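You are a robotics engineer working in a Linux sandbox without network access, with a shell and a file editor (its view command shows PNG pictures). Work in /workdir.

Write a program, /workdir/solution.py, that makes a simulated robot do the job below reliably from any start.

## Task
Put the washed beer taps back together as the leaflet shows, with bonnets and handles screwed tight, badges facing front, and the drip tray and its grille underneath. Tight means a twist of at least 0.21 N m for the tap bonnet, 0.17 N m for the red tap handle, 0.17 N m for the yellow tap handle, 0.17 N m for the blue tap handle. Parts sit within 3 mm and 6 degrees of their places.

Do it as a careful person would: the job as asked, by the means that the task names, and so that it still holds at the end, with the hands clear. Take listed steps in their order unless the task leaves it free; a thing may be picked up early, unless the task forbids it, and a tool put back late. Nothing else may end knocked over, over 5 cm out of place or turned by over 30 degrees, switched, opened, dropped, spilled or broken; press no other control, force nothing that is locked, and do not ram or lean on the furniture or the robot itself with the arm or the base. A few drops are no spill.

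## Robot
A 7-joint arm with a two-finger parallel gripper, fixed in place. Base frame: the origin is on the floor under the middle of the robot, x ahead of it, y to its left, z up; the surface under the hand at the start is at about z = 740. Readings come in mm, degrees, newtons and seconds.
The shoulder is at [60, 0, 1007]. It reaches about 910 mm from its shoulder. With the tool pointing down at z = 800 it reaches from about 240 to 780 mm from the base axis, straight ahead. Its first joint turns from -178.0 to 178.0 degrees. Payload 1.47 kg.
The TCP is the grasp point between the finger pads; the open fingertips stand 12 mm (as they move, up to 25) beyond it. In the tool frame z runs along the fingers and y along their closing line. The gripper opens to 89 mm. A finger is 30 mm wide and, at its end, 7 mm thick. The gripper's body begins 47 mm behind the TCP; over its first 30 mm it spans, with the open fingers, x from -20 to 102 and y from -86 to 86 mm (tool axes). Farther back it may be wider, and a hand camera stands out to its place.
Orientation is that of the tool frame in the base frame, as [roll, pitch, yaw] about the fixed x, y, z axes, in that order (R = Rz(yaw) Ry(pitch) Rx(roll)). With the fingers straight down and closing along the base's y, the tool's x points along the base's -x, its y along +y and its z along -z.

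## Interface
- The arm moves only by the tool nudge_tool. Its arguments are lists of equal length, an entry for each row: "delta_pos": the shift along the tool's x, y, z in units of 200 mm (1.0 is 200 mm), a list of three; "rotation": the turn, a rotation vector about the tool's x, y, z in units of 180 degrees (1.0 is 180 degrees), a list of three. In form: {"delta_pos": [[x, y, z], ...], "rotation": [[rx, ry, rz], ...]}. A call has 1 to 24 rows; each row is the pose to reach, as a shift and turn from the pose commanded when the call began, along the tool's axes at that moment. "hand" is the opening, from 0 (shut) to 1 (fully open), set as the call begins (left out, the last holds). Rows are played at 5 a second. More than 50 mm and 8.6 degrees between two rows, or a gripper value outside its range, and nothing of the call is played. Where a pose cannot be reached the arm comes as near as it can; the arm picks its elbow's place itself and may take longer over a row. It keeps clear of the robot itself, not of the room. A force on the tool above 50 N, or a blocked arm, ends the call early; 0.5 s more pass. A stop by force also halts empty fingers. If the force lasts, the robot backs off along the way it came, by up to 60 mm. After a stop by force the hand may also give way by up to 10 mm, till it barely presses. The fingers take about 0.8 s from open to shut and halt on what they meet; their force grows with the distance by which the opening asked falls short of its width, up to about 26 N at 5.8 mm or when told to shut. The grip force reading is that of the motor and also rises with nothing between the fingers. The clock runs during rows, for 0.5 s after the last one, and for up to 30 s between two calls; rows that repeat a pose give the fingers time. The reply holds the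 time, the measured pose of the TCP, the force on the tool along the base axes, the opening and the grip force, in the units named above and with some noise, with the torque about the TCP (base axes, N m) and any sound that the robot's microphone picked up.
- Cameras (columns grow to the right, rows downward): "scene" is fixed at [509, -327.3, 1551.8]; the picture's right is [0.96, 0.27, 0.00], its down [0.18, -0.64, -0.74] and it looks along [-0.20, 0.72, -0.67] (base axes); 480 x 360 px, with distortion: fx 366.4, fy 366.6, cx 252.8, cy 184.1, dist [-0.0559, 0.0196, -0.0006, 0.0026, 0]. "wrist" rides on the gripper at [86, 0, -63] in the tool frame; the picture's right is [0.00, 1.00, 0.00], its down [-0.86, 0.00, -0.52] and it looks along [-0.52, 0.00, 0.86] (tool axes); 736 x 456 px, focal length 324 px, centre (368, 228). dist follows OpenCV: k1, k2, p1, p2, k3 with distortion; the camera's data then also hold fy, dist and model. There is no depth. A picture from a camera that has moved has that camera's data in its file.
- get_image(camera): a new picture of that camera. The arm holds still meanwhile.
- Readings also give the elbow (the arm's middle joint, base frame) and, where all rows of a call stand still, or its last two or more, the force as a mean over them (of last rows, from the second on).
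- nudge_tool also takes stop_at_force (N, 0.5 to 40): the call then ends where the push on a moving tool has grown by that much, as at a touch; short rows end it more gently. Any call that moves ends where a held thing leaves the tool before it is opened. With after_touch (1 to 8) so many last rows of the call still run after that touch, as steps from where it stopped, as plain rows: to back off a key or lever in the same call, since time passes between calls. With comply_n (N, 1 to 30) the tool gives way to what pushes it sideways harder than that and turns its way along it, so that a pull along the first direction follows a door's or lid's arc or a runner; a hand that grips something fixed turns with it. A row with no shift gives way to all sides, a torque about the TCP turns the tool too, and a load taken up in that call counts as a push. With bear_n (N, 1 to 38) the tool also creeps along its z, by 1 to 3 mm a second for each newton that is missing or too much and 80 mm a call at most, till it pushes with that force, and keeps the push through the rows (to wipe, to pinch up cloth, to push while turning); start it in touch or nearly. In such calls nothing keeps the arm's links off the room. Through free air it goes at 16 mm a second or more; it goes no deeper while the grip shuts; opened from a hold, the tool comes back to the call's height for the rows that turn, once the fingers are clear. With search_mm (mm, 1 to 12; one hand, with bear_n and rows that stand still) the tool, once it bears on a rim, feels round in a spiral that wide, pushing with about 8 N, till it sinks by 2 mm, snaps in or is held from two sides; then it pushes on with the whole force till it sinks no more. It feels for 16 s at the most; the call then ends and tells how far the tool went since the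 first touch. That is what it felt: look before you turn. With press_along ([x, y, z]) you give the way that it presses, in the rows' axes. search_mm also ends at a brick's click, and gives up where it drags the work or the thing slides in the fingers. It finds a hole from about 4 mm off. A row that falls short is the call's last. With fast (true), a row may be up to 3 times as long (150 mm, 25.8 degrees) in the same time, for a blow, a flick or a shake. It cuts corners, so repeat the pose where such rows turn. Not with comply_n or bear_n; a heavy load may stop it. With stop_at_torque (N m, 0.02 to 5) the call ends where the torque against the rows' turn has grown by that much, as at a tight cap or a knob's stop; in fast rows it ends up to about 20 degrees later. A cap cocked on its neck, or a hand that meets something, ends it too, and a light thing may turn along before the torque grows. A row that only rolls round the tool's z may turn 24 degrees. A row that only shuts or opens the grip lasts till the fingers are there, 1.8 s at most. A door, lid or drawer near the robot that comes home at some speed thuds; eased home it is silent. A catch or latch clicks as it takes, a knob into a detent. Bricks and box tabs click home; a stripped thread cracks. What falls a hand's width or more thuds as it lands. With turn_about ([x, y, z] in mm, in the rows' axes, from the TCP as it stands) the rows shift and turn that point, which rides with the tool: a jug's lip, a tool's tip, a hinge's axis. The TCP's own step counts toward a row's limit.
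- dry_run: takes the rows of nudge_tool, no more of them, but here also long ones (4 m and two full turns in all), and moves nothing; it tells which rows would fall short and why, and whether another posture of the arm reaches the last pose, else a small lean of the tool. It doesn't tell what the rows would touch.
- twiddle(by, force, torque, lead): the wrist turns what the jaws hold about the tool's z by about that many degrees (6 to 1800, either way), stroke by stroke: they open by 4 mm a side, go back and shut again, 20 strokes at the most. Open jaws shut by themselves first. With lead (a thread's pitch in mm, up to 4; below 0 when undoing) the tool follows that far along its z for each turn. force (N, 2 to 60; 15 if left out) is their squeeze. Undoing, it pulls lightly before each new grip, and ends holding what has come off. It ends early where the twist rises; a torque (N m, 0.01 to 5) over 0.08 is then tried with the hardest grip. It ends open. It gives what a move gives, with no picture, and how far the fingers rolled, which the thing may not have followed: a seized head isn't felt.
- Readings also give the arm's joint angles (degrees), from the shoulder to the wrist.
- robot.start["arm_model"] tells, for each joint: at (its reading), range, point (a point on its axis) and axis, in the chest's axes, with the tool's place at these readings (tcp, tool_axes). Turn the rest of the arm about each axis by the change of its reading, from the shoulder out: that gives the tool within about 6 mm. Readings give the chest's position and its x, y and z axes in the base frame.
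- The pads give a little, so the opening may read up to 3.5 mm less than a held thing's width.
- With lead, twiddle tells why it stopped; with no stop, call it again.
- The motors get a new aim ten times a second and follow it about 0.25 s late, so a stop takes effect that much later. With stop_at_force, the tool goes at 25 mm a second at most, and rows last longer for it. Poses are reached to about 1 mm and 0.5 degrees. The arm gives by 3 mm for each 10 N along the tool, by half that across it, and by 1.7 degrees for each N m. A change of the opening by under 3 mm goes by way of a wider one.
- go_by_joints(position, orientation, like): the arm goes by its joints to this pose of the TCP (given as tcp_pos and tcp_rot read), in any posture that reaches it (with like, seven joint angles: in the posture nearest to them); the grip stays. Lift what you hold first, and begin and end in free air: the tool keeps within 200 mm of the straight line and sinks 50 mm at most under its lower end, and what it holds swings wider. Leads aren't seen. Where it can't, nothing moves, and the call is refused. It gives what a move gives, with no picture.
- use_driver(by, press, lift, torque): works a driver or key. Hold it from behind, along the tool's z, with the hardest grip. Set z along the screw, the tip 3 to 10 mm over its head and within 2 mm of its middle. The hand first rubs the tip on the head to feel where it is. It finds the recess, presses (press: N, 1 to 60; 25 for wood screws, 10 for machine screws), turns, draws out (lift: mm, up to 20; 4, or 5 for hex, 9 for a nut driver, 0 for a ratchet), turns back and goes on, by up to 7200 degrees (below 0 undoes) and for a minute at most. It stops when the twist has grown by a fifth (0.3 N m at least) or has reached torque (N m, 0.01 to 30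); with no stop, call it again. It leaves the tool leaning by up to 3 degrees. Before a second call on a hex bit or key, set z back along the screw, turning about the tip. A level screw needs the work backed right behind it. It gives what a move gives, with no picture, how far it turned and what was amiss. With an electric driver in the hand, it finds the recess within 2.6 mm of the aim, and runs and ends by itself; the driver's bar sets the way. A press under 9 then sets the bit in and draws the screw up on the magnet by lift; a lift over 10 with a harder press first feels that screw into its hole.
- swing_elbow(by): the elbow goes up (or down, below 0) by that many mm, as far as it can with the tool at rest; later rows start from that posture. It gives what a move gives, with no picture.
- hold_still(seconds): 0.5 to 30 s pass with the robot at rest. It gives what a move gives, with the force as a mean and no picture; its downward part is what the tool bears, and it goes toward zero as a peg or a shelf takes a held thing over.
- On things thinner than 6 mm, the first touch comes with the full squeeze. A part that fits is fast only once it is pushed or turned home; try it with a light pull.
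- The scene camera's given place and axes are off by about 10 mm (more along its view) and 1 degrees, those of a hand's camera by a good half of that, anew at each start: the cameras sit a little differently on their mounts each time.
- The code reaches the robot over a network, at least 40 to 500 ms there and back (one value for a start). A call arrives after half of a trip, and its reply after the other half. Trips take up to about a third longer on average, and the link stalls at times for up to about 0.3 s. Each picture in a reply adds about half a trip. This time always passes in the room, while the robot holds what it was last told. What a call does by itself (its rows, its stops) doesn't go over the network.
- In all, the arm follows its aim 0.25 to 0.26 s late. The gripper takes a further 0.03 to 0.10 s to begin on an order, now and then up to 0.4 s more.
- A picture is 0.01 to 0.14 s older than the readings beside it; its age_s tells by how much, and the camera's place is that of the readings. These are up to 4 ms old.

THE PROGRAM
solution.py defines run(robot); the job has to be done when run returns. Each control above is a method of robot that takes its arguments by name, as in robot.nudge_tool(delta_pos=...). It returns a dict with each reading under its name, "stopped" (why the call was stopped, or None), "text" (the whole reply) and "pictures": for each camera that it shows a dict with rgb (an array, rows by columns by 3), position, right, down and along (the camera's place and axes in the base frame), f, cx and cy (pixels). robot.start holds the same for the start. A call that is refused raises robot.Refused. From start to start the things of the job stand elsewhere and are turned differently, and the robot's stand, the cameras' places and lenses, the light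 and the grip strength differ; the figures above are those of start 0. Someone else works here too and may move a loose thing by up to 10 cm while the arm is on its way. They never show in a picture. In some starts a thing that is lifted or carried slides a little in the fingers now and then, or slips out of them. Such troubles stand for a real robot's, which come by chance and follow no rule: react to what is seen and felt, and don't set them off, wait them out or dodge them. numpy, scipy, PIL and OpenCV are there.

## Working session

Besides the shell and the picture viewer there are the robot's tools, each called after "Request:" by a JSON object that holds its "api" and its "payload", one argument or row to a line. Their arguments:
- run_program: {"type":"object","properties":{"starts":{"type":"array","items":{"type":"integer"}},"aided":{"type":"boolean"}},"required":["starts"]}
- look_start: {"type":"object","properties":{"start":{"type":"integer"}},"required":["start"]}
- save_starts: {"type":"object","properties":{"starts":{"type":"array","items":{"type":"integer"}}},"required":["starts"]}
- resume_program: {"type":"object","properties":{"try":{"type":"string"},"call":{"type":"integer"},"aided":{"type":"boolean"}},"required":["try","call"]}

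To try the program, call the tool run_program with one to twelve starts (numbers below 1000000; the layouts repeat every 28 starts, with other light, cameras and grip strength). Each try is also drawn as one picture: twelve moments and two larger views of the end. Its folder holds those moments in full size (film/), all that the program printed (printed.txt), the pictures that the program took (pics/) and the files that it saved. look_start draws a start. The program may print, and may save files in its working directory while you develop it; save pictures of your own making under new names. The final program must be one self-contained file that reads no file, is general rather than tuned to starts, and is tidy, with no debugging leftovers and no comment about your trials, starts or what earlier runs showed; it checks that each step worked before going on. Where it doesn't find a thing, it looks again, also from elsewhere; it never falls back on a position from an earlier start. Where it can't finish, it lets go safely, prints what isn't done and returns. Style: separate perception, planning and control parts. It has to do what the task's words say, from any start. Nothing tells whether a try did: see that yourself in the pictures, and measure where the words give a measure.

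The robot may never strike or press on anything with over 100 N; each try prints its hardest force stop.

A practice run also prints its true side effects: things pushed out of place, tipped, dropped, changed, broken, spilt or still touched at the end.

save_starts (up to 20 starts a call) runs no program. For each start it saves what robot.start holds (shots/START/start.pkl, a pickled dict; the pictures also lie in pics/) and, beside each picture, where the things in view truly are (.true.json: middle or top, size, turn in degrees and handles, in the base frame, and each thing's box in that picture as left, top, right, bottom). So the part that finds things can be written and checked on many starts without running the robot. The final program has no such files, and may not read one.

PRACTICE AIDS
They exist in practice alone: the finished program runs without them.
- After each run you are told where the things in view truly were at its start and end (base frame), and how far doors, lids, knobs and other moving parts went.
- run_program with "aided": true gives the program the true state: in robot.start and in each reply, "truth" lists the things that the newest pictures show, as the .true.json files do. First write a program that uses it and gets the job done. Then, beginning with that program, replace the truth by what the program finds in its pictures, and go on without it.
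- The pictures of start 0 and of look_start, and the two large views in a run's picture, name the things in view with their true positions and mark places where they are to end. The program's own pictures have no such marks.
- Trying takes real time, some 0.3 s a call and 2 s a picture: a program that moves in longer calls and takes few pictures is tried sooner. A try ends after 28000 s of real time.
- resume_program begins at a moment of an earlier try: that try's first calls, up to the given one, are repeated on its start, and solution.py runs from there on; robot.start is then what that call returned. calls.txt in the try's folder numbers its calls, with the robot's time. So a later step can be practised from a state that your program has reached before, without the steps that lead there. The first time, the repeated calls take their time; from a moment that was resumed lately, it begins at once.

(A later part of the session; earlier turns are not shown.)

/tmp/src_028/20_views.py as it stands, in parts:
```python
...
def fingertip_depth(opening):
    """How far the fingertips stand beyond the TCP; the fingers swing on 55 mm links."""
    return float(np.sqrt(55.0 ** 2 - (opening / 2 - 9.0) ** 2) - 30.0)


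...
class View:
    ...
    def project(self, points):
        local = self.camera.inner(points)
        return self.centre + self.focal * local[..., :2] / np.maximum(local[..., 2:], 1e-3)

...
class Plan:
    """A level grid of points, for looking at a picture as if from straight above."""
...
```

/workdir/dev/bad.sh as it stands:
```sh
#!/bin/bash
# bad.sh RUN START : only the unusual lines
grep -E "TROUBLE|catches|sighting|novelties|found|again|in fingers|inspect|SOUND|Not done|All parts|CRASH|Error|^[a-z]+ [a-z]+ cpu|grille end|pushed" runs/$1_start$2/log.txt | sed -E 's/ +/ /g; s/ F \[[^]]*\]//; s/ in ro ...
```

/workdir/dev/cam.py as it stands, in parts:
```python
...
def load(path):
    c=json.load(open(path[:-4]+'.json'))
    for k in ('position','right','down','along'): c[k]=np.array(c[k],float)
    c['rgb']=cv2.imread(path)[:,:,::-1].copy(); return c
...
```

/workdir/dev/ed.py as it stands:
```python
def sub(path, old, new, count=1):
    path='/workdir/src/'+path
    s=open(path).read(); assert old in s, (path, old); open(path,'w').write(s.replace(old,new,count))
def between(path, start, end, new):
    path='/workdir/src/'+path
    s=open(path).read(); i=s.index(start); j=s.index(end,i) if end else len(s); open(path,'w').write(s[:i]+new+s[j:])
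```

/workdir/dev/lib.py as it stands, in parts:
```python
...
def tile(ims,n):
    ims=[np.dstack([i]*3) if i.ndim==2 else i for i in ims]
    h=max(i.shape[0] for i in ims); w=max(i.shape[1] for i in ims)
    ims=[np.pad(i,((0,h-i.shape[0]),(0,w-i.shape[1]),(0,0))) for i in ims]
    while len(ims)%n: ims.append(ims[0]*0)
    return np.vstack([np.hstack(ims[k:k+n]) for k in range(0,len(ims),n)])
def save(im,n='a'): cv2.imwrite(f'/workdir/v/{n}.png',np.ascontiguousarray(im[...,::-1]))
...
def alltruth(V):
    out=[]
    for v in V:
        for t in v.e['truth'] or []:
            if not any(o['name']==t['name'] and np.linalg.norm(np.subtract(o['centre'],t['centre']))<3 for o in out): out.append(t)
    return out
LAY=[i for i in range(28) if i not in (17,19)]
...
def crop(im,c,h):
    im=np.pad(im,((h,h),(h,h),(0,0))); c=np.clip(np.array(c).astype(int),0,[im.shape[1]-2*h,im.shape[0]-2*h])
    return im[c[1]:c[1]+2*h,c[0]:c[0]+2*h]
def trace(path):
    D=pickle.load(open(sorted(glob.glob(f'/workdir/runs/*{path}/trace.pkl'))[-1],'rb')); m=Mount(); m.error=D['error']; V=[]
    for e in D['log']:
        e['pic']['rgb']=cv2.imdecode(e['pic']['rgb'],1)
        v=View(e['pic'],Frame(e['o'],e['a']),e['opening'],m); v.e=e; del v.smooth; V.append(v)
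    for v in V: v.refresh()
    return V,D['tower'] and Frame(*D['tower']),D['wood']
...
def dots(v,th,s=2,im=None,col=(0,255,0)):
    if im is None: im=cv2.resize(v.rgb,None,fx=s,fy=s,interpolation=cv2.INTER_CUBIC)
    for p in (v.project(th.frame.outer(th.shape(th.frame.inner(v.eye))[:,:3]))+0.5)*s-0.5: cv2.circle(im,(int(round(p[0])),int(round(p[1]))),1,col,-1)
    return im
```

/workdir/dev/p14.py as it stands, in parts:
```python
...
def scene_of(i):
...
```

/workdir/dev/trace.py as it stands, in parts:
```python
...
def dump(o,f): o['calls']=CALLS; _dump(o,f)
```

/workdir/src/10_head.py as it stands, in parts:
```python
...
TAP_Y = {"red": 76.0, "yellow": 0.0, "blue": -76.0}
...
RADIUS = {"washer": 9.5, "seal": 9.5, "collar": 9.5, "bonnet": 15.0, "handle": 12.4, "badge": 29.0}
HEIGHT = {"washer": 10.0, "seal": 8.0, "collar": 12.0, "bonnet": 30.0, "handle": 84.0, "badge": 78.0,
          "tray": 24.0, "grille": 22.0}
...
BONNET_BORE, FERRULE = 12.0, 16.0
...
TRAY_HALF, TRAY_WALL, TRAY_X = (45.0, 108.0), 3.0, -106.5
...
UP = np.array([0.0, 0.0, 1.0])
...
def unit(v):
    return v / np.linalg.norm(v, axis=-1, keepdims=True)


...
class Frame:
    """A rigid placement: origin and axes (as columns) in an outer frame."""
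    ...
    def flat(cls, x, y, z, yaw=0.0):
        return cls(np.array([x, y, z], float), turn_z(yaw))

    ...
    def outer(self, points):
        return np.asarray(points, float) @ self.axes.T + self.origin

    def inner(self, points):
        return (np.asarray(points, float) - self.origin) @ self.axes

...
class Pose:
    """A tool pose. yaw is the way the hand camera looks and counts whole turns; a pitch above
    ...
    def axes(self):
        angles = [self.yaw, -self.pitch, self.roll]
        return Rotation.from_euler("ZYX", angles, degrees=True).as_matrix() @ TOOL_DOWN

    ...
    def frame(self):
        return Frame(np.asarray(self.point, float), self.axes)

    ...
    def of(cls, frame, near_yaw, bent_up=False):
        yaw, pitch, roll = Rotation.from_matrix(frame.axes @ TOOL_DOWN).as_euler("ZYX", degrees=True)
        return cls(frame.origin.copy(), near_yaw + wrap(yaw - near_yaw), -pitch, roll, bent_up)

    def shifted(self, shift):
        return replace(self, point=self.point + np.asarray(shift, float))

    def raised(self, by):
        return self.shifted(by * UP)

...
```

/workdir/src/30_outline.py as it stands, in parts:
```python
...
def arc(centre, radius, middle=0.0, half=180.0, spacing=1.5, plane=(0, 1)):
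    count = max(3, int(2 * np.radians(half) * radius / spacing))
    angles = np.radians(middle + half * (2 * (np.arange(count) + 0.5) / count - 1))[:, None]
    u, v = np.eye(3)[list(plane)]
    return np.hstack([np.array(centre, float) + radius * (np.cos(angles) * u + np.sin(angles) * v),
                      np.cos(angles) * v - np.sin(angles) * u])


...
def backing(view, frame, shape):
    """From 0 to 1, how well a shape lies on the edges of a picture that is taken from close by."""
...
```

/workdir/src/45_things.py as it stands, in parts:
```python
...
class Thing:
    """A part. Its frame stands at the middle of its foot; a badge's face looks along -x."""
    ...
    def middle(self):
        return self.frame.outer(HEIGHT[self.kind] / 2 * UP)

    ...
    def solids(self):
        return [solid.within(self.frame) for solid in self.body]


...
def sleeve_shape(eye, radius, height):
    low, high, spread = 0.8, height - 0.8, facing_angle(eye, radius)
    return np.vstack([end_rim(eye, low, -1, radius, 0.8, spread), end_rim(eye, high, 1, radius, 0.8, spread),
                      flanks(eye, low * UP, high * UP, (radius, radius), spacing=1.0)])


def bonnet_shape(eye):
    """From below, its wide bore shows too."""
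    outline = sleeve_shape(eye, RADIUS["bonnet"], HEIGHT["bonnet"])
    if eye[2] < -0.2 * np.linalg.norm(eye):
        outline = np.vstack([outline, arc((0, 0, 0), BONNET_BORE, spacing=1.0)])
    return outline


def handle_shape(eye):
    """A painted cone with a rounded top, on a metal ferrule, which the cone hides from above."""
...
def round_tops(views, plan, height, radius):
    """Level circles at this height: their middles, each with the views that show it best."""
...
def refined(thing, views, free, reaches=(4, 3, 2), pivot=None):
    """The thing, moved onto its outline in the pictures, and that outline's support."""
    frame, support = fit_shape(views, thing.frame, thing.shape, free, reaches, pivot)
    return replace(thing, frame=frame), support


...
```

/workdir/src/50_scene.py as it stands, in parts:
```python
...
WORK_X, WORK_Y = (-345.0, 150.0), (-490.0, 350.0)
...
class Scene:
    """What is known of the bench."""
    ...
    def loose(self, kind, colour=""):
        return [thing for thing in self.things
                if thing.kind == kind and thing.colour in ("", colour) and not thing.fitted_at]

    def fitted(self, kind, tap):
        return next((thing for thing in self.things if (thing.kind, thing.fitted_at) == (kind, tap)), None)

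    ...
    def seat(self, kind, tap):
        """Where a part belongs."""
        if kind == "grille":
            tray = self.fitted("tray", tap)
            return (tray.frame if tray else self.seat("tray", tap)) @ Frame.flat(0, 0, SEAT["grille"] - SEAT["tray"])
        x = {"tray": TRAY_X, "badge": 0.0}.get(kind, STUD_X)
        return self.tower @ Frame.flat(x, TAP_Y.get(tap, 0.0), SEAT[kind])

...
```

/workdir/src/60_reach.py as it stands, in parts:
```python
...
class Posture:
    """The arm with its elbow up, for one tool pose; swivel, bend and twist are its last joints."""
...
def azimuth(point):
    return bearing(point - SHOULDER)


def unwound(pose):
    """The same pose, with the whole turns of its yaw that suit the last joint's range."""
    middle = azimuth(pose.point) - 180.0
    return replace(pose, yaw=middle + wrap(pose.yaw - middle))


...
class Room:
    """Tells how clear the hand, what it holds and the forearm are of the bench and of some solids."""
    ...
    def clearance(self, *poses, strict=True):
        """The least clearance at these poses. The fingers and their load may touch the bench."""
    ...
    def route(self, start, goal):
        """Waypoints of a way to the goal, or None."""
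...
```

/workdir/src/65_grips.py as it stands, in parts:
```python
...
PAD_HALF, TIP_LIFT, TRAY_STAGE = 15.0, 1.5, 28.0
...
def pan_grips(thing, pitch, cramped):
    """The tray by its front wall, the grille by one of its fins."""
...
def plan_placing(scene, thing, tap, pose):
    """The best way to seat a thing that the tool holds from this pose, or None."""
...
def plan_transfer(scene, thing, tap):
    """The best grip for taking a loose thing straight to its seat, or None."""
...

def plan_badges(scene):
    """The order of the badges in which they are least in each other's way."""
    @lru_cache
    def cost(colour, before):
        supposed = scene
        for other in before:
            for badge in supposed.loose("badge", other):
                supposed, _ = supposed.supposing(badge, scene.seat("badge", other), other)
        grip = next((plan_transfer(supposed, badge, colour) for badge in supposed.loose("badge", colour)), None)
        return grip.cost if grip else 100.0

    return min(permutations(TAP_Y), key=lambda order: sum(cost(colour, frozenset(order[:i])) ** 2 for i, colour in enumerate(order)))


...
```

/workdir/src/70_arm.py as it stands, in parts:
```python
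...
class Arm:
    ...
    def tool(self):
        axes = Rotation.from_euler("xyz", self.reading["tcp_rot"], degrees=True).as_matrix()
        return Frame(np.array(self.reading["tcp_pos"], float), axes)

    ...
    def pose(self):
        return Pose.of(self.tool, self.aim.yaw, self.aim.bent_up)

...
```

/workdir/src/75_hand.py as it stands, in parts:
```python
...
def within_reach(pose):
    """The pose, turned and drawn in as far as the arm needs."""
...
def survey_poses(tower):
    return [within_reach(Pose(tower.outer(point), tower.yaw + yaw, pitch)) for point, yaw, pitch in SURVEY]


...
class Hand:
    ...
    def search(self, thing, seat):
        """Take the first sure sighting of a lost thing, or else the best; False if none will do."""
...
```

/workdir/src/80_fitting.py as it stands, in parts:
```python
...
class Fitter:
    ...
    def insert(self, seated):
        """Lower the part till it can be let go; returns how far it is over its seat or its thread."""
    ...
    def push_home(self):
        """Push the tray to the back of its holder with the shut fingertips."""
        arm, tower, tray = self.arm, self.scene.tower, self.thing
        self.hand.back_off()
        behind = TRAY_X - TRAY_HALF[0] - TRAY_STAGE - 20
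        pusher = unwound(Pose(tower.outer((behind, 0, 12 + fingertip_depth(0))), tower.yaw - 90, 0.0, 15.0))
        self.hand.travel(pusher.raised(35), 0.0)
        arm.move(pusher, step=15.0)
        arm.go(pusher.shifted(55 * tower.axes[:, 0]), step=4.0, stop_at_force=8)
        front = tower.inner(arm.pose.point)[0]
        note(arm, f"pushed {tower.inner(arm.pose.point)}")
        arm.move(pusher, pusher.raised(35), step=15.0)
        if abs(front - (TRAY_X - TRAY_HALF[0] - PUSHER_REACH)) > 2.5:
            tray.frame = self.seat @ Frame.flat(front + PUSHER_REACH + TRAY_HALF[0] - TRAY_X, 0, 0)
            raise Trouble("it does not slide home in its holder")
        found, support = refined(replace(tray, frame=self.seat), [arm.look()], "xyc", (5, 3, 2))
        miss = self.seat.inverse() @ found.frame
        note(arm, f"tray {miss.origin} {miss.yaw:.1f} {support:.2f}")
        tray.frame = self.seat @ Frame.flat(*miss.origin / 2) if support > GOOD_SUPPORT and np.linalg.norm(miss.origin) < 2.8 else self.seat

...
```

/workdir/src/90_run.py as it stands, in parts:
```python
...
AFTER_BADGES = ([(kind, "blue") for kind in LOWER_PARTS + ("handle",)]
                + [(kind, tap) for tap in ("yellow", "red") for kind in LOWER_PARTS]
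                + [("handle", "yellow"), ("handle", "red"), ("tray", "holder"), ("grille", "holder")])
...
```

```bash
cd /workdir; for s in 143 145 146 147 150 151 153 154; do echo == $s; dev/bad.sh 033 $s 130 | grep -v "^[a-z]* [a-z]* cpu\|All parts" | head -24; done
```

```text
== 143
 [36] 404s TROUBLE it slipped out of the fingers at [-250.2 -182.3 175.1] w 0.4 23.4
 sighting (([-198.5, -204.9, 4.7]), ([0., 0., 1.]), True) 0.93
 [40] 416s found [-198.5 -204.9 4.7] axis [0. 0. 1.] w 88.3 0.1 
 [44] 463s catches at 35.2 off [1.1 0.1] turn 0 w 18.3 27.2
 [44] 466s catches at 34.6 off [ 0.5 -0.1] turn 0 w 18.3 27.9
 [63] 757s TROUBLE it slipped out of the fingers at [-298.4 -222.1 53.1] w 0.0 21.3
 sighting (([-299. , -222.6, 5.1]), ([0., 0., 1.]), True) 0.91
 [67] 769s found [-299. -222.6 5.1] axis [0. 0. 1.] w 89.1 0.0 
 [79] 962s pushed [-167.7 0.4 35.8] w 0.0 22.2
 [82] 998s grille end at 1.5 w 13.8 0.1
 [82] 1007s grille end at 1.5 w 13.8 0.0
== 145
 [16] 118s catches at 11.0 off [1.1 0.7] turn 0 w 58.0 22.2
 in fingers ((6.0), (5.999999999999998)) 0.49 0.54
 [66] 922s pushed [-168.2 -0.1 35.7] w 0.0 18.0
 [69] 962s grille end at 1.8 w 14.0 0.0
 [69] 971s grille end at 1.6 w 14.0 0.1
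== 146
 [48] 714s catches at 48.4 off [ 2.6 -0.6] turn 0 w 18.2 28.0
 [48] 717s catches at 44.9 off [0.4 0.4] turn 0 w 18.2 27.8
 [48] 721s catches at 45.6 off [0.9 0.3] turn 0 w 18.1 27.6
 [48] 724s catches at 46.6 off [ 4. -1.6] turn 0 w 18.1 27.9
 [48] 728s catches at 46.7 off [ 3.3 -0.5] turn 0 w 18.1 27.8
 [48] 731s catches at 46.5 off [3.2 0.3] turn 0 w 18.1 28.0
 [48] 759s inspect by pinch 18.8 w 18.8 28.1 
 [68] 1143s pushed [-167.9 -1. 35.9] w 0.0 22.5
 [71] 1187s grille end at 1.6 w 14.0 0.0
 [71] 1197s grille end at 1.8 w 14.0 0.0
== 147
 [23] 225s catches at 35.4 off [0.6 0.7] turn 0 w 19.1 27.7
 [23] 228s catches at 34.8 off [0.5 0.2] turn 0 w 19.1 28.4
 [23] 232s catches at 34.5 off [0.2 0.2] turn 0 w 19.1 28.2
 [23] 235s catches at 35.2 off [0.7 0. ] turn 0 w 19.1 27.9
 [38] 486s catches at 47.0 off [0.7 0.3] turn 0 w 18.7 27.2
 [40] 521s catches at 36.3 off [0.6 0. ] turn 0 w 18.9 27.5
 [40] 524s catches at 36.3 off [ 0.2 -0.3] turn 0 w 18.9 27.6
 [40] 528s catches at 36.7 off [ 1. -0.1] turn 0 w 18.9 27.6
 [40] 531s catches at 36.9 off [1.3 0.4] turn 0 w 18.4 27.6
 [40] 534s catches at 37.6 off [-0.3 1.8] turn 0 w 18.4 27.3
 [68] 1069s pushed [-167.4 -1.3 36.2] w 0.0 22.6
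 [71] 1109s grille end at 2.1 w 13.7 0.0
 [71] 1119s grille end at 2.0 w 13.7 0.0
== 150
 [18] 149s catches at 10.6 off [1. 0.] turn 0 w 57.7 27.9
 [23] 224s TROUBLE it slipped out of the fingers at [-174.4 -256.9 184.5] w 0.1 16.9
 sighting (([-175.3, -279. , 13.3]), ([0., 0., 1.]), True) 0.76
 [27] 236s found [-175.3 -279. 13.3] axis [0. 0. 1.] w 88.7 0.0 
 [43] 502s inspect by pinch 17.8 w 17.8 27.8 
 SOUND 618s heard: thud
 [50] 618s TROUBLE it slipped out of the fingers at [-212.7 -165.5 216.7] w 0.0 22.0
 sighting (([-245.4, -198.3, 6.1]), ([0., 0., 1.]), True) 1.00
 [54] 633s found [-245.4 -198.3 6.1] axis [0. 0. 1.] w 88.6 0.0 
 in fingers ((1.0), (2.9999999999999973)) 0.48 0.77
 [78] 1033s pushed [-167.8 -0.1 35.5] w 0.0 22.6
 [81] 1073s grille end at 1.9 w 14.0 0.1
 [81] 1083s grille end at 1.7 w 14.0 0.2
== 151
 again [3.9 0.4 0. ] 0.00
 [43] 436s TROUBLE it is no longer where it was at [-237.7 -245.8 174. ] w 88.4 0.0 
 sighting (([-267.5, -158.5, 4.2]), ([0., 0., 1.]), True) 1.10
 [47] 449s found [-267.5 -158.5 4.2] axis [0. 0. 1.] w 88.4 0.1 
 SOUND 575s heard: thud
 [55] 575s TROUBLE it slipped out of the fingers at [-141.8 -164. 234.4] w 0.0 15.6
 sighting (([ -99.9, -170.3, 6.1]), ([0., 0., 1.]), True) 0.91
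 [59] 592s found [ -99.9 -170.3 6.1] axis [0. 0. 1.] w 88.2 0.1 
 [84] 966s catches at 5.0 off [ 0.3 -0.3] turn 0 w 2.9 18.6
 [84] 980s pushed [-168. -0.2 36.3] w 0.0 17.1
 [87] 1015s grille end at 0.7 w 14.1 0.1
 [87] 1023s grille end at 0.8 w 14.1 0.1
== 153
 again [-0.8 -0.1 0. ] 0.56
 [70] 980s TROUBLE there is no clear way at [-178.2 0.4 62.8] w 16.0 0.1 
 [71] 989s TROUBLE there is no clear way at [-178.1 0.5 63. ] w 16.0 0.1 
 [72] 989s TROUBLE there is no clear way at [-178.1 0.5 63. ] w 16.0 0.1 
 [73] 989s TROUBLE there is no clear way at [-178.1 0.5 63. ] w 16.0 0.1 
 [74] 989s TROUBLE there is no clear way at [-178.1 0.5 63. ] w 16.0 0.1 
 [75] 989s TROUBLE there is no clear way at [-178.1 0.5 63. ] w 16.0 0.1 
 [76] 989s TROUBLE there is no clear way at [-178.1 0.5 63. ] w 16.0 0.1 
 [77] 989s TROUBLE there is no clear way at [-178.1 0.5 63. ] w 16.0 0.1 
 [78] 989s TROUBLE there is no clear way at [-178.1 0.5 63. ] w 16.0 0.1 
 [79] 989s TROUBLE there is no clear way at [-178.1 0.5 63. ] w 16.0 0.1 
 [82] 1103s grille end at 1.1 w 13.9 0.2
 [82] 1114s grille end at 1.2 w 13.9 0.0
Not done: the tray (holder), because there is no clear way.
== 154
 [17] 151s catches at 10.2 off [0.4 0.4] turn 0 w 57.6 27.4
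 again [ 0.5 -3. 0. ] 0.06
 [21] 183s TROUBLE it is no longer where it was at [ -92.3 -392. 174.2] w 88.8 0.1 
 sighting (([-140.5, -376.5, 5.5]), ([0., 0., 1.]), True) 0.96
 [25] 198s found [-140.5 -376.5 5.5] axis [0. 0. 1.] w 88.8 0.1 
 [27] 222s catches at 46.8 off [0.8 1.1] turn 0 w 18.8 27.6
 [29] 252s catches at 36.0 off [0.7 0.3] turn 0 w 18.4 27.6
 [29] 255s catches at 36.3 off [0.9 0.4] turn 0 w 18.4 27.9
 [73] 1059s TROUBLE there is no clear way at [-177. 0.7 63.7] w 16.0 0.1 
 [74] 1059s TROUBLE there is no clear way at [-177. 0.7 63.7] w 16.0 0.1 
 [75] 1059s TROUBLE there is no clear way at [-177. 0.7 63.7] w 16.0 0.1 
 [76] 1059s TROUBLE there is no clear way at [-177. 0.7 63.7] w 16.0 0.1 
 [77] 1059s TROUBLE there is no clear way at [-177. 0.7 63.7] w 16.0 0.1 
 [78] 1059s TROUBLE there is no clear way at [-177. 0.7 63.7] w 16.0 0.1 
 [79] 1059s TROUBLE there is no clear way at [-177. 0.7 63.7] w 16.0 0.1 
 [80] 1059s TROUBLE there is no clear way at [-177. 0.7 63.7] w 16.0 0.1 
 [81] 1059s TROUBLE there is no clear way at [-177. 0.7 63.7] w 16.0 0.1 
 [82] 1059s TROUBLE there is no clear way at [-177. 0.7 63.7] w 16.0 0.1 
 [85] 1174s grille end at 1.2 w 14.0 0.0
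 [85] 1183s grille end at 0.9 w 14.0 0.1
Not done: the tray (holder), because there is no clear way.
```

```bash
cd /workdir; ls runs/033_start153; tail -5 runs/033_start153/printed.txt; cat > dev/p46.py <<'EOF'
import sys; sys.path.insert(0,'dev')
from lib import *
import lib,builtins,os
lib.print=lambda *a,**k:None
def scene(name):
    f=f'dev/cache/sc_{name}.pkl'
    if not os.path.exists(f):
        V,T,wood=trace(name); k=next(i for i,v in enumerate(V) if T.inner(v.eye)[2]<430)
        S=Scene(T,survey_poses(T),V[k:k+10]); S.first_views=[]; pickle.dump(S,open(f,'wb'))
    return pickle.load(open(f,'rb'))
def fitall(S,skip=()):
    for k,tap in [('badge',c) for c in TAP_Y]+AFTER_BADGES:
        if k not in skip and S.loose(k,tap): t=S.loose(k,tap)[0]; t.frame=S.seat(k,tap); t.fitted_at=tap
print=builtins.print
if __name__=='__main__':
  for name in ('033_start153','033_start154','033_start143'):
    S=scene(name); T=S.tower; fitall(S,('grille',)); tr=S.fitted('tray','holder'); tr.frame=tr.frame@Frame.flat(-28,0,0)
    pusher = unwound(Pose(T.outer((TRAY_X - TRAY_HALF[0] - TRAY_STAGE - 20, 0, 12 + fingertip_depth(0))), T.yaw - 90, 0.0, 15.0))
    R=Room(S.solids(),S.floor,16)
    for p in (pusher,pusher.raised(35)):
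        P=Posture.of(p); print(name,p.point,p.yaw,R.clearance(p),P.possible,np.round([P.stretch,P.swivel,P.bend,P.twist]),P.wrist)
EOF
python3 dev/p46.py
```

```text
calls.txt
film
film.png
log.txt
pics
printed.txt
solution.py
trace.pkl
033_start153 [475.64 115.11 776.3 ] -89.91469381717269 -99.0 False [301. -24.   8. -53.] [353.14  69.25 999.05]
033_start153 [475.64 115.11 811.3 ] -89.91469381717269 -99.0 False [299. -16.  14. -60.] [ 347.95   77.42 1032.66]
033_start154 [475.51  65.08 776.43] -89.99140157041774 -99.0 False [287. -17.   6. -66.] [344.38  34.56 996.88]
033_start154 [475.51  65.08 811.43] -89.99140157041774 -99.0 False [286. -10.  13. -72.] [ 341.69   41.91 1031.16]
033_start143 [525.37 115.13 775.94] -89.99287773278792 -99.0 False [347. -18.  11. -60.] [397.74  77.41 997.33]
033_start143 [525.37 115.13 810.94] -89.99287773278792 -99.0 False [346. -13.  17. -65.] [ 395.15   82.55 1031.64]
```

```bash
cd /workdir; cat > /tmp/e4.py <<'EOF'
exec(open('dev/ed.py').read())
sub('65_grips.py','''def plan_badges(scene):''','''def plan_pusher(scene, tray):
    """The pose from which the shut fingertips push the tray home; it leans away from the spouts."""
    tower, room = scene.tower, Room(scene.solids(tray), scene.floor, 0.0)
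    start = tower.outer((TRAY_X - TRAY_HALF[0] - TRAY_STAGE - 20, 0, 12 + fingertip_depth(0)))
    poses = [unwound(Pose(start, tower.yaw - 90, pitch, 15.0)) for pitch in (0, -12, 12, -20, 20, -28, 28)]
    return max(poses, key=lambda pose: min(1.0, room.clearance(pose, pose.raised(35), pose.shifted(33 * tower.axes[:, 0]))))


def plan_badges(scene):''')
sub('80_fitting.py','''        behind = TRAY_X - TRAY_HALF[0] - TRAY_STAGE - 20
        pusher = unwound(Pose(tower.outer((behind, 0, 12 + fingertip_depth(0))), tower.yaw - 90, 0.0, 15.0))
''','''        pusher = plan_pusher(self.scene, tray)
''')
EOF
python3 /tmp/e4.py; cat > dev/p47.py <<'EOF'
exec(open('dev/p46.py').read().split("if __name__")[0])
from p14 import scene_of
for i in LAY:
    S=scene_of(i); T=S.tower; fitall(S,('grille','tray')); tr=S.loose('tray')[0]
    G=plan_transfer(S,tr,'holder'); pl=plan_placing(S,tr,'holder',G.pose)
    tr.frame=S.seat('tray','holder')@Frame.flat(-28,0,0); tr.fitted_at='holder'
    p=plan_pusher(S,tr); R=Room(S.solids(),S.floor,16); P=Posture.of(p)
    r=R.route(pl.pose.raised(26),p.raised(35)); tr.frame=S.seat('tray','holder')
    g=S.loose('grille'); r2=None
    if g:
        G=plan_transfer(S,g[0],'holder'); goal=G.pose
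        spot = T.outer((-90, np.copysign(290, T.inner(goal.point)[1] - 150), 280))
        switch = within_reach(unwound(Pose(spot, azimuth(spot) - 180, -15.0)))
        r2=Room(S.solids(),S.floor,23).route(p.raised(35),switch)
    print(i,T.origin[:2].round(),round(T.yaw),'pitch',p.pitch,np.round([P.swivel,P.bend,P.twist]),round(Room(S.solids(tr),S.floor,0).clearance(p,p.raised(35),p.shifted(33*T.axes[:,0])),1),'route',r and len(r),r2 and len(r2),flush=True)
EOF
python3 dev/p47.py
```

```text
0 [361. 523.] 45 pitch 12 [-46.  24. -25.] 5.9 route 2 2
1 [431. 523.] 45 pitch 12 [-46.  22. -34.] 5.9 route 2 2
2 [431. 524.] 45 pitch 12 [-46.  22. -34.] 5.9 route 2 2
3 [725. 115.] 0 pitch 12 [-42.  23. -37.] 5.9 route 2 2
4 [625. 165.] 0 pitch 12 [-46.  25. -22.] 5.9 route 2 2
5 [396. 559.] 45 pitch 12 [-42.  25. -31.] 5.9 route 2 2
6 [725.  65.] 0 pitch 12 [-45.  20. -41.] 5.9 route 2 2
7 [ 594. -431.] -45 pitch 12 [-42.  21. -43.] 5.9 route 2 2
8 [467. 559.] 45 pitch 12 [-41.  23. -40.] 5.9 route 2 2
9 [725.  16.] 0 pitch -20 [  59.   23. -142.] 5.2 route 2 2
10 [361. 523.] 45 pitch 12 [-45.  24. -25.] 5.9 route 2 2
11 [ 594. -432.] -45 pitch 12 [-42.  21. -43.] 5.9 route 2 2
12 [361. 523.] 45 pitch 12 [-45.  24. -25.] 5.9 route 2 2
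13 [675. 115.] 0 pitch 12 [-47.  22. -31.] 5.9 route 2 2
14 [675.  65.] 0 pitch 12 [-50.  18. -35.] 5.9 route 2 2
15 [431. 594.] 45 pitch 12 [-38.  27. -37.] 5.9 route 2 2
16 [360. 594.] 45 pitch 12 [-39.  29. -28.] 5.9 route 2 2
18 [675.  65.] 0 pitch 12 [-50.  18. -35.] 5.9 route 2 None
20 [538. 559.] 45 pitch 12 [-37.  23. -51.] 5.9 route 2 2
21 [ 629. -325.] -45 pitch 12 [-41.  26. -30.] 5.9 route 2 2
22 [675. 115.] 0 pitch 12 [-47.  22. -31.] 5.9 route 2 2
23 [ 559. -537.] -45 pitch -12 [  37.   21. -126.] 5.9 route 2 2
24 [326. 559.] 45 pitch 12 [-41.  28. -22.] 5.9 route 2 2
25 [396. 558.] 45 pitch 12 [-42.  25. -30.] 5.9 route 2 2
26 [725. 166.] 0 pitch 12 [-39.  27. -34.] 5.9 route 2 2
27 [ 594. -290.] -45 pitch 12 [-44.  25. -24.] 5.9 route 2 2
```

```bash
cd /workdir; cat > dev/p48.py <<'EOF'
import sys; sys.path.insert(0,'dev')
from lib import *
V,T,wood=trace('033_start148'); W=V[2:12]
plan=Plan(T, WORK_X, WORK_Y, 1.5); ims=[]
print([T.inner(t['centre']) for t in alltruth(W) if 'bonnet' in t['name']])
for top,best in round_tops(W,plan,30,14.7):
    th,s=refined(Thing('bonnet',Frame(top-30*UP,np.eye(3))),best,'xy'); print(T.inner(th.middle),round(s,2),round(refined(th,W,'xy')[1],2))
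    for v in best:
        c=v.project(th.middle[None])[0]*4; ims.append(crop(dots(v,th,4),c,110))
save(tile(ims,6))
EOF
python3 dev/p48.py; cat > dev/p49.py <<'EOF'
exec(open('dev/p46.py').read().split("if __name__")[0])
from p14 import scene_of
for i in LAY:
    S=scene_of(i); T=S.tower; fitall(S)
    g=S.fitted('grille','holder') or Thing('grille',S.seat('grille','holder')); out=[]
    for pitch in (-55,-50,-60):
      ends=[grip.pose.raised(-TIP_LIFT) for grip in pan_grips(g,pitch,False)]; R=Room(S.solids(g),S.floor,14)
      out.append([round(R.clearance(e,e.raised(32),e.shifted(-22*T.axes[:,0]))) for e in ends])
    R=Room(S.solids(),S.floor,14); ends=[grip.pose.raised(32-TIP_LIFT) for grip in pan_grips(g,-55,False)]
    r=[R.route(*e) for e in (ends,ends[::-1])]
    print(i,out,[x and len(x) for x in r],flush=True)
EOF
python3 dev/p49.py | tr '\n' ';'
```

```text
[array([ -98.11, -163.34,   15.18]), array([ -84.64, -219.2 ,   15.18])]
[ -97.65 -164.32   15.  ] 0.47 0.62
[ -84.54 -218.27   15.  ] 0.6 0.58
[ -88.47 -275.64   15.  ] 0.71 0.7
0 [[1, 1], [-7, -7], [1, 2]] [3, 3];1 [[2, 2], [-7, -7], [2, 1]] [3, 3];2 [[1, 1], [-7, -7], [2, 1]] [3, 3];3 [[2, 1], [-7, -7], [2, 2]] [3, 3];4 [[2, 2], [-7, -7], [1, 2]] [3, 3];5 [[2, 1], [-7, -7], [2, 1]] [3, 3];6 [[2, 2], [-7, -7], [2, 2]] [3, 3];7 [[1, 1], [-7, -7], [1, 1]] [3, 3];8 [[1, 1], [-7, -7], [1, 1]] [3, 3];9 [[1, 2], [-7, -7], [1, 2]] [3, 3];10 [[2, 2], [-7, -7], [2, 2]] [3, 3];11 [[1, 1], [-7, -7], [2, 1]] [3, 3];12 [[1, 1], [-7, -7], [1, 1]] [3, 3];13 [[1, 1], [-7, -7], [1, 1]] [3, 3];14 [[2, 1], [-7, -7], [2, 1]] [3, 3];15 [[2, 1], [-7, -7], [2, 1]] [3, 3];16 [[1, 2], [-7, -7], [1, 1]] [3, 3];18 [[2, 2], [-7, -7], [1, 2]] [3, 3];20 [[2, 2], [-7, -7], [1, 2]] [3, 3];21 [[1, 1], [-7, -7], [1, 1]] [3, 3];22 [[2,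 1], [-7, -7], [2, 1]] [3, 3];23 [[1, 1], [-7, -7], [1, 1]] [3, 3];24 [[1, 2], [-7, -7], [1, 2]] [3, 3];25 [[1, 1], [-7, -7], [1, 2]] [3, 3];26 [[1, 1], [-7, -7], [1, 1]] [3, 3];27 [[1, 2], [-7, -7], [1, 2]] [3, 3];
```

View /workdir/v/a.png

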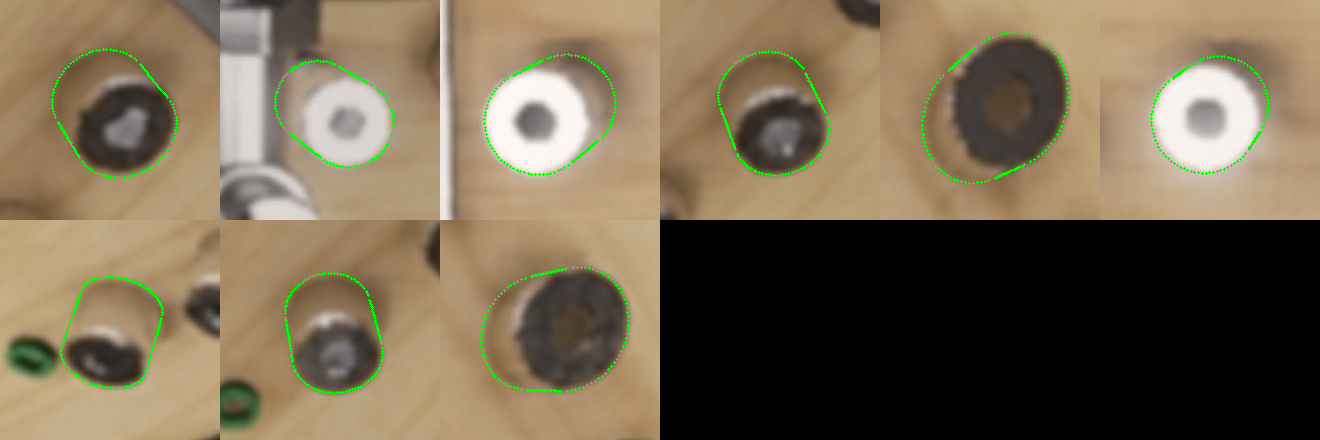

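```bash
cd /workdir; cat > dev/p48.py <<'EOF'
import sys; sys.path.insert(0,'dev')
from lib import *
import lib
old=lib.bonnet_shape
def mk(r,dz):
  def new(eye):
    radius, height = RADIUS["bonnet"], HEIGHT["bonnet"]
    o=old(eye)
    if unit(eye-height/2*UP)[2]>0.4: o=np.vstack([o[::2],arc((height-dz)*UP,radius-r,spacing=1.0)])
    return o
  return new
shapes=[old,mk(0.3,0.3),mk(0.7,0.0)]
res={k:[] for k in('sur','err','false','hov','herr','hand')}
for name in sys.argv[1:]:
    V,T,wood=trace(name); k=next(i for i,v in enumerate(V) if T.inner(v.eye)[2]<430); W=V[k:k+10]
    plan=Plan(T, WORK_X, WORK_Y, 1.5); tr=[np.array(t['centre']) for t in alltruth(W) if 'bonnet' in t['name']]
    for top,best in round_tops(W,plan,30,14.7):
        row=[];er=[]
        for sh in shapes:
            lib.bonnet_shape=sh
            th,s=refined(Thing('bonnet',Frame(top-30*UP,np.eye(3))),best,'xy'); row.append(s); er.append(min(np.linalg.norm((c-th.middle)[:2]) for c in tr))
        res['sur'].append(row)
        if er[0]<5: res['err'].append(er)
    for v in V:
        if not v.e['tag'].startswith('bonnet'): continue
        if v.e['held']:
            th=Thing('bonnet',v.tool@Frame(*v.e['held'][1:])); row=[]
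            for sh in shapes: lib.bonnet_shape=sh; row.append(max(backing(v,th.frame@Frame.flat(0,0,-d),th.shape) for d in range(-3,2)))
            res['hand'].append(row); continue
        for t in v.e['truth']:
            c=np.array(t['centre'])
            if 'bonnet' in t['name'] and c[2]<760 and np.linalg.norm(c-v.tool.origin)<75:
                row=[];er=[]
                for sh in shapes:
                    lib.bonnet_shape=sh; th,_=refined(Thing('bonnet',Frame(c-15*UP,np.eye(3))),[v],'xy',(5,3,2)); row.append(backing(v,th.frame,th.shape)); er.append(np.linalg.norm(th.middle-c))
                res['hov'].append(row); res['herr'].append(er)
for k,v in res.items():
    if v: v=np.array(v); print(k,len(v),'min',v.min(0),'10%',np.quantile(v,.1,axis=0),'med',np.median(v,0),'max',v.max(0))
print(np.array(sorted(res['sur'],key=lambda r:r[1]))[:6].tolist())
EOF
(python3 dev/p48.py 033_start142 033_start143 033_start145 033_start146 033_start147 032_start138 032_start124 032_start1 > /tmp/a.out 2>&1 &) ; python3 dev/p48.py 033_start148 033_start150 033_start151 033_start153 033_start154 032_start135 032_start21 032_start121 | sed -E 's/([0-9]\.[0-9]{2})[0-9]+/\1/g'; sleep 8;  sed -E 's/([0-9]\.[0-9]{2})[0-9]+/\1/g' /tmp/a.out
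```

```text
sur 24 min [0.47 0.67 0.74] 10% [0.62 0.73 0.79] med [0.75 0.84 0.87] max [0.96 0.94 0.94]
err 10 min [0.33 0.62 0.42] 10% [0.46 0.63 0.53] med [0.87 0.76 0.72] max [1.15 1.07 1.06]
hov 10 min [0.54 0.68 0.69] 10% [0.55 0.69 0.7 ] med [0.6  0.73 0.73] max [0.75 0.79 0.78]
herr 10 min [0.2  0.16 0.23] 10% [0.28 0.28 0.31] med [0.94 0.91 0.85] max [2.02 1.94 1.94]
hand 25 min [0.1  0.11 0.11] 10% [0.53 0.5  0.5 ] med [0.65 0.7  0.71] max [0.87 0.86 0.84]
[[0.60, 0.66, 0.77], [0.61, 0.69, 0.76], [0.47, 0.72, 0.74], [0.70, 0.73, 0.82], [0.74, 0.77, 0.85], [0.67, 0.79, 0.80]]
sur 25 min [0.41 0.38 0.37] 10% [0.61 0.73 0.79] med [0.72 0.84 0.86] max [0.93 0.94 0.95]
err 10 min [0.13 0.14 0.17] 10% [0.3  0.22 0.36] med [0.87 0.82 0.68] max [1.34 1.26 1.33]
hov 9 min [0.51 0.69 0.71] 10% [0.53 0.71 0.71] med [0.66 0.74 0.76] max [0.76 0.83 0.82]
herr 9 min [0.64 0.47 0.44] 10% [0.65 0.49 0.5 ] med [0.97 0.9  0.86] max [2.19 2.43 2.29]
hand 23 min [0.5  0.51 0.51] 10% [0.55 0.62 0.63] med [0.73 0.74 0.76] max [0.87 0.84 0.83]
[[0.41, 0.37, 0.37], [0.60, 0.68, 0.70], [0.61, 0.70, 0.79], [0.70, 0.75, 0.84], [0.73, 0.75, 0.83], [0.60, 0.78, 0.78]]
```

```bash
cd /workdir; cat > /tmp/e5.py <<'EOF'
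exec(open('dev/ed.py').read())
between('45_things.py','def bonnet_shape(','def handle_shape(','''def bonnet_shape(eye):
    """Its side mirrors the bench, so from above its top counts most. From below, its wide bore shows too."""
    radius, height = RADIUS["bonnet"], HEIGHT["bonnet"]
    outline = sleeve_shape(eye, radius, height)
    if unit(eye - height / 2 * UP)[2] > 0.4:
        return np.vstack([outline[::2], arc(height * UP, radius - 0.7, spacing=1.0)])
    if unit(eye)[2] < -0.2:
        return np.vstack([outline, arc((0, 0, 0), BONNET_BORE, spacing=1.0)])
    return outline


''')
EOF
python3 /tmp/e5.py; python3 - <<'EOF'
import glob,re,numpy as np,collections
H=collections.defaultdict(list); I=collections.defaultdict(list)
for f in sorted(glob.glob('runs/033*/log.txt')):
    k=None
    for l in open(f):
        m=re.match(r'(\w+) (\w+) cpu',l)
        if m: k=m[1]
        if 'hover' in l and not ('148' in f and k=='handle'): H[k].append(float(l.split()[-1]))
        m=re.search(r'in hand off \[(.*?)\] tilt (\S+)',l)
        if m: I[k].append([float(x) for x in m[1].split()]+[float(m[2])])
for k,v in H.items(): print(k,len(v),np.sort(v)[:6],np.median(v))
np.set_printoptions(precision=2,suppress=True)
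for k,v in I.items(): v=np.array(v); print(k,len(v),'mean',v.mean(0),'sd',v.std(0))
EOF
grep -h -B1 -A3 "spy" runs/033_start145/log.txt | sed -E 's/array//g; s/ F \[[^]]*\]//' | cut -c1-150 | sed -n 1,24p
```

```text
badge 30 [0.64 0.67 0.71 0.72 0.75 0.76] 0.79
washer 32 [0.1  0.51 0.51 0.54 0.55 0.59] 0.74
seal 30 [0.03 0.79 0.82 0.82 0.83 0.85] 0.955
bonnet 31 [0.48 0.49 0.51 0.51 0.53 0.55] 0.63
collar 32 [0.58 0.62 0.65 0.66 0.67 0.68] 0.79
handle 26 [0.74 0.77 0.77 0.8  0.8  0.8 ] 0.85
tray 11 [0.66 0.66 0.72 0.72 0.73 0.73] 0.73
grille 10 [0.91 0.93 0.94 0.95 0.97 0.98] 0.975
badge 30 mean [ 0.16 -0.03 -0.22  0.23] sd [0.65 0.45 0.51 0.42]
washer 30 mean [ 0.05  0.04 -0.37  0.07] sd [0.57 0.29 0.56 0.25]
seal 29 mean [ 0.03  0.06 -1.24  1.31] sd [0.61 0.34 0.81 1.34]
collar 30 mean [ 0.06  0.15 -0.49  0.3 ] sd [0.61 0.32 0.71 0.64]
tray 10 mean [-0.54  0.01  0.07  0.6 ] sd [0.57 0.2  0.59 0.49]
grille 10 mean [-0.28  0.34  0.1   0.6 ] sd [1.13 0.42 0.89 1.2 ]
bonnet 10 mean [-0.61  0.15 -0.24  0.  ] sd [0.54 0.25 0.5  0.  ]
handle 9 mean [-0.66 -0.16 -0.38  0.33] sd [0.3  0.29 0.51 0.47]
   [24] 284s 1076 + 27 pitch -8 Tz -0.01 w 29.2 21.5 in row 5: the torque grew by the
      spy []
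   [25] 288s 1103 + 66 pitch -8 Tz 0.14 w 29.8 22.0 
      spy []
   [26] 293s 1169 + 66 pitch -8 Tz 0.07 w 29.9 21.6 
      spy []
   [27] 296s 1235 + 66 pitch -8 Tz 0.21 w 29.5 21.6 
      spy []
collar blue cpu 47
      hover [-0.3 -0.4  0. ] [ 0.  0. -0.] 0.89
   [29] 310s miss [ 1.6 -0.3 -0.2] Tz -0.02 w 31.3 0.0 
--
   [32] 389s 1085 + 5 pitch 0 Tz -0.08 w 24.4 21.4 in row 4: the torque grew by the
      spy []
   [33] 392s 1090 + 66 pitch -0 Tz 0.25 w 24.1 21.9 
      spy []
washer yellow cpu 51
      hover [-0.5 -0.1  0. ] [ 0.  0. -0.] 0.83
   [35] 405s miss [-0.1  0.2  0.7] Tz -0.01 w 31.1 0.1 
--
   [40] 522s 1087 + 20 pitch 0 Tz 0.0 w 29.2 22.1 in row 5: the torque grew by the
      spy []
   [41] 525s 1107 + 66 pitch -0 Tz 0.11 w 30.1 21.5 
      spy []
```

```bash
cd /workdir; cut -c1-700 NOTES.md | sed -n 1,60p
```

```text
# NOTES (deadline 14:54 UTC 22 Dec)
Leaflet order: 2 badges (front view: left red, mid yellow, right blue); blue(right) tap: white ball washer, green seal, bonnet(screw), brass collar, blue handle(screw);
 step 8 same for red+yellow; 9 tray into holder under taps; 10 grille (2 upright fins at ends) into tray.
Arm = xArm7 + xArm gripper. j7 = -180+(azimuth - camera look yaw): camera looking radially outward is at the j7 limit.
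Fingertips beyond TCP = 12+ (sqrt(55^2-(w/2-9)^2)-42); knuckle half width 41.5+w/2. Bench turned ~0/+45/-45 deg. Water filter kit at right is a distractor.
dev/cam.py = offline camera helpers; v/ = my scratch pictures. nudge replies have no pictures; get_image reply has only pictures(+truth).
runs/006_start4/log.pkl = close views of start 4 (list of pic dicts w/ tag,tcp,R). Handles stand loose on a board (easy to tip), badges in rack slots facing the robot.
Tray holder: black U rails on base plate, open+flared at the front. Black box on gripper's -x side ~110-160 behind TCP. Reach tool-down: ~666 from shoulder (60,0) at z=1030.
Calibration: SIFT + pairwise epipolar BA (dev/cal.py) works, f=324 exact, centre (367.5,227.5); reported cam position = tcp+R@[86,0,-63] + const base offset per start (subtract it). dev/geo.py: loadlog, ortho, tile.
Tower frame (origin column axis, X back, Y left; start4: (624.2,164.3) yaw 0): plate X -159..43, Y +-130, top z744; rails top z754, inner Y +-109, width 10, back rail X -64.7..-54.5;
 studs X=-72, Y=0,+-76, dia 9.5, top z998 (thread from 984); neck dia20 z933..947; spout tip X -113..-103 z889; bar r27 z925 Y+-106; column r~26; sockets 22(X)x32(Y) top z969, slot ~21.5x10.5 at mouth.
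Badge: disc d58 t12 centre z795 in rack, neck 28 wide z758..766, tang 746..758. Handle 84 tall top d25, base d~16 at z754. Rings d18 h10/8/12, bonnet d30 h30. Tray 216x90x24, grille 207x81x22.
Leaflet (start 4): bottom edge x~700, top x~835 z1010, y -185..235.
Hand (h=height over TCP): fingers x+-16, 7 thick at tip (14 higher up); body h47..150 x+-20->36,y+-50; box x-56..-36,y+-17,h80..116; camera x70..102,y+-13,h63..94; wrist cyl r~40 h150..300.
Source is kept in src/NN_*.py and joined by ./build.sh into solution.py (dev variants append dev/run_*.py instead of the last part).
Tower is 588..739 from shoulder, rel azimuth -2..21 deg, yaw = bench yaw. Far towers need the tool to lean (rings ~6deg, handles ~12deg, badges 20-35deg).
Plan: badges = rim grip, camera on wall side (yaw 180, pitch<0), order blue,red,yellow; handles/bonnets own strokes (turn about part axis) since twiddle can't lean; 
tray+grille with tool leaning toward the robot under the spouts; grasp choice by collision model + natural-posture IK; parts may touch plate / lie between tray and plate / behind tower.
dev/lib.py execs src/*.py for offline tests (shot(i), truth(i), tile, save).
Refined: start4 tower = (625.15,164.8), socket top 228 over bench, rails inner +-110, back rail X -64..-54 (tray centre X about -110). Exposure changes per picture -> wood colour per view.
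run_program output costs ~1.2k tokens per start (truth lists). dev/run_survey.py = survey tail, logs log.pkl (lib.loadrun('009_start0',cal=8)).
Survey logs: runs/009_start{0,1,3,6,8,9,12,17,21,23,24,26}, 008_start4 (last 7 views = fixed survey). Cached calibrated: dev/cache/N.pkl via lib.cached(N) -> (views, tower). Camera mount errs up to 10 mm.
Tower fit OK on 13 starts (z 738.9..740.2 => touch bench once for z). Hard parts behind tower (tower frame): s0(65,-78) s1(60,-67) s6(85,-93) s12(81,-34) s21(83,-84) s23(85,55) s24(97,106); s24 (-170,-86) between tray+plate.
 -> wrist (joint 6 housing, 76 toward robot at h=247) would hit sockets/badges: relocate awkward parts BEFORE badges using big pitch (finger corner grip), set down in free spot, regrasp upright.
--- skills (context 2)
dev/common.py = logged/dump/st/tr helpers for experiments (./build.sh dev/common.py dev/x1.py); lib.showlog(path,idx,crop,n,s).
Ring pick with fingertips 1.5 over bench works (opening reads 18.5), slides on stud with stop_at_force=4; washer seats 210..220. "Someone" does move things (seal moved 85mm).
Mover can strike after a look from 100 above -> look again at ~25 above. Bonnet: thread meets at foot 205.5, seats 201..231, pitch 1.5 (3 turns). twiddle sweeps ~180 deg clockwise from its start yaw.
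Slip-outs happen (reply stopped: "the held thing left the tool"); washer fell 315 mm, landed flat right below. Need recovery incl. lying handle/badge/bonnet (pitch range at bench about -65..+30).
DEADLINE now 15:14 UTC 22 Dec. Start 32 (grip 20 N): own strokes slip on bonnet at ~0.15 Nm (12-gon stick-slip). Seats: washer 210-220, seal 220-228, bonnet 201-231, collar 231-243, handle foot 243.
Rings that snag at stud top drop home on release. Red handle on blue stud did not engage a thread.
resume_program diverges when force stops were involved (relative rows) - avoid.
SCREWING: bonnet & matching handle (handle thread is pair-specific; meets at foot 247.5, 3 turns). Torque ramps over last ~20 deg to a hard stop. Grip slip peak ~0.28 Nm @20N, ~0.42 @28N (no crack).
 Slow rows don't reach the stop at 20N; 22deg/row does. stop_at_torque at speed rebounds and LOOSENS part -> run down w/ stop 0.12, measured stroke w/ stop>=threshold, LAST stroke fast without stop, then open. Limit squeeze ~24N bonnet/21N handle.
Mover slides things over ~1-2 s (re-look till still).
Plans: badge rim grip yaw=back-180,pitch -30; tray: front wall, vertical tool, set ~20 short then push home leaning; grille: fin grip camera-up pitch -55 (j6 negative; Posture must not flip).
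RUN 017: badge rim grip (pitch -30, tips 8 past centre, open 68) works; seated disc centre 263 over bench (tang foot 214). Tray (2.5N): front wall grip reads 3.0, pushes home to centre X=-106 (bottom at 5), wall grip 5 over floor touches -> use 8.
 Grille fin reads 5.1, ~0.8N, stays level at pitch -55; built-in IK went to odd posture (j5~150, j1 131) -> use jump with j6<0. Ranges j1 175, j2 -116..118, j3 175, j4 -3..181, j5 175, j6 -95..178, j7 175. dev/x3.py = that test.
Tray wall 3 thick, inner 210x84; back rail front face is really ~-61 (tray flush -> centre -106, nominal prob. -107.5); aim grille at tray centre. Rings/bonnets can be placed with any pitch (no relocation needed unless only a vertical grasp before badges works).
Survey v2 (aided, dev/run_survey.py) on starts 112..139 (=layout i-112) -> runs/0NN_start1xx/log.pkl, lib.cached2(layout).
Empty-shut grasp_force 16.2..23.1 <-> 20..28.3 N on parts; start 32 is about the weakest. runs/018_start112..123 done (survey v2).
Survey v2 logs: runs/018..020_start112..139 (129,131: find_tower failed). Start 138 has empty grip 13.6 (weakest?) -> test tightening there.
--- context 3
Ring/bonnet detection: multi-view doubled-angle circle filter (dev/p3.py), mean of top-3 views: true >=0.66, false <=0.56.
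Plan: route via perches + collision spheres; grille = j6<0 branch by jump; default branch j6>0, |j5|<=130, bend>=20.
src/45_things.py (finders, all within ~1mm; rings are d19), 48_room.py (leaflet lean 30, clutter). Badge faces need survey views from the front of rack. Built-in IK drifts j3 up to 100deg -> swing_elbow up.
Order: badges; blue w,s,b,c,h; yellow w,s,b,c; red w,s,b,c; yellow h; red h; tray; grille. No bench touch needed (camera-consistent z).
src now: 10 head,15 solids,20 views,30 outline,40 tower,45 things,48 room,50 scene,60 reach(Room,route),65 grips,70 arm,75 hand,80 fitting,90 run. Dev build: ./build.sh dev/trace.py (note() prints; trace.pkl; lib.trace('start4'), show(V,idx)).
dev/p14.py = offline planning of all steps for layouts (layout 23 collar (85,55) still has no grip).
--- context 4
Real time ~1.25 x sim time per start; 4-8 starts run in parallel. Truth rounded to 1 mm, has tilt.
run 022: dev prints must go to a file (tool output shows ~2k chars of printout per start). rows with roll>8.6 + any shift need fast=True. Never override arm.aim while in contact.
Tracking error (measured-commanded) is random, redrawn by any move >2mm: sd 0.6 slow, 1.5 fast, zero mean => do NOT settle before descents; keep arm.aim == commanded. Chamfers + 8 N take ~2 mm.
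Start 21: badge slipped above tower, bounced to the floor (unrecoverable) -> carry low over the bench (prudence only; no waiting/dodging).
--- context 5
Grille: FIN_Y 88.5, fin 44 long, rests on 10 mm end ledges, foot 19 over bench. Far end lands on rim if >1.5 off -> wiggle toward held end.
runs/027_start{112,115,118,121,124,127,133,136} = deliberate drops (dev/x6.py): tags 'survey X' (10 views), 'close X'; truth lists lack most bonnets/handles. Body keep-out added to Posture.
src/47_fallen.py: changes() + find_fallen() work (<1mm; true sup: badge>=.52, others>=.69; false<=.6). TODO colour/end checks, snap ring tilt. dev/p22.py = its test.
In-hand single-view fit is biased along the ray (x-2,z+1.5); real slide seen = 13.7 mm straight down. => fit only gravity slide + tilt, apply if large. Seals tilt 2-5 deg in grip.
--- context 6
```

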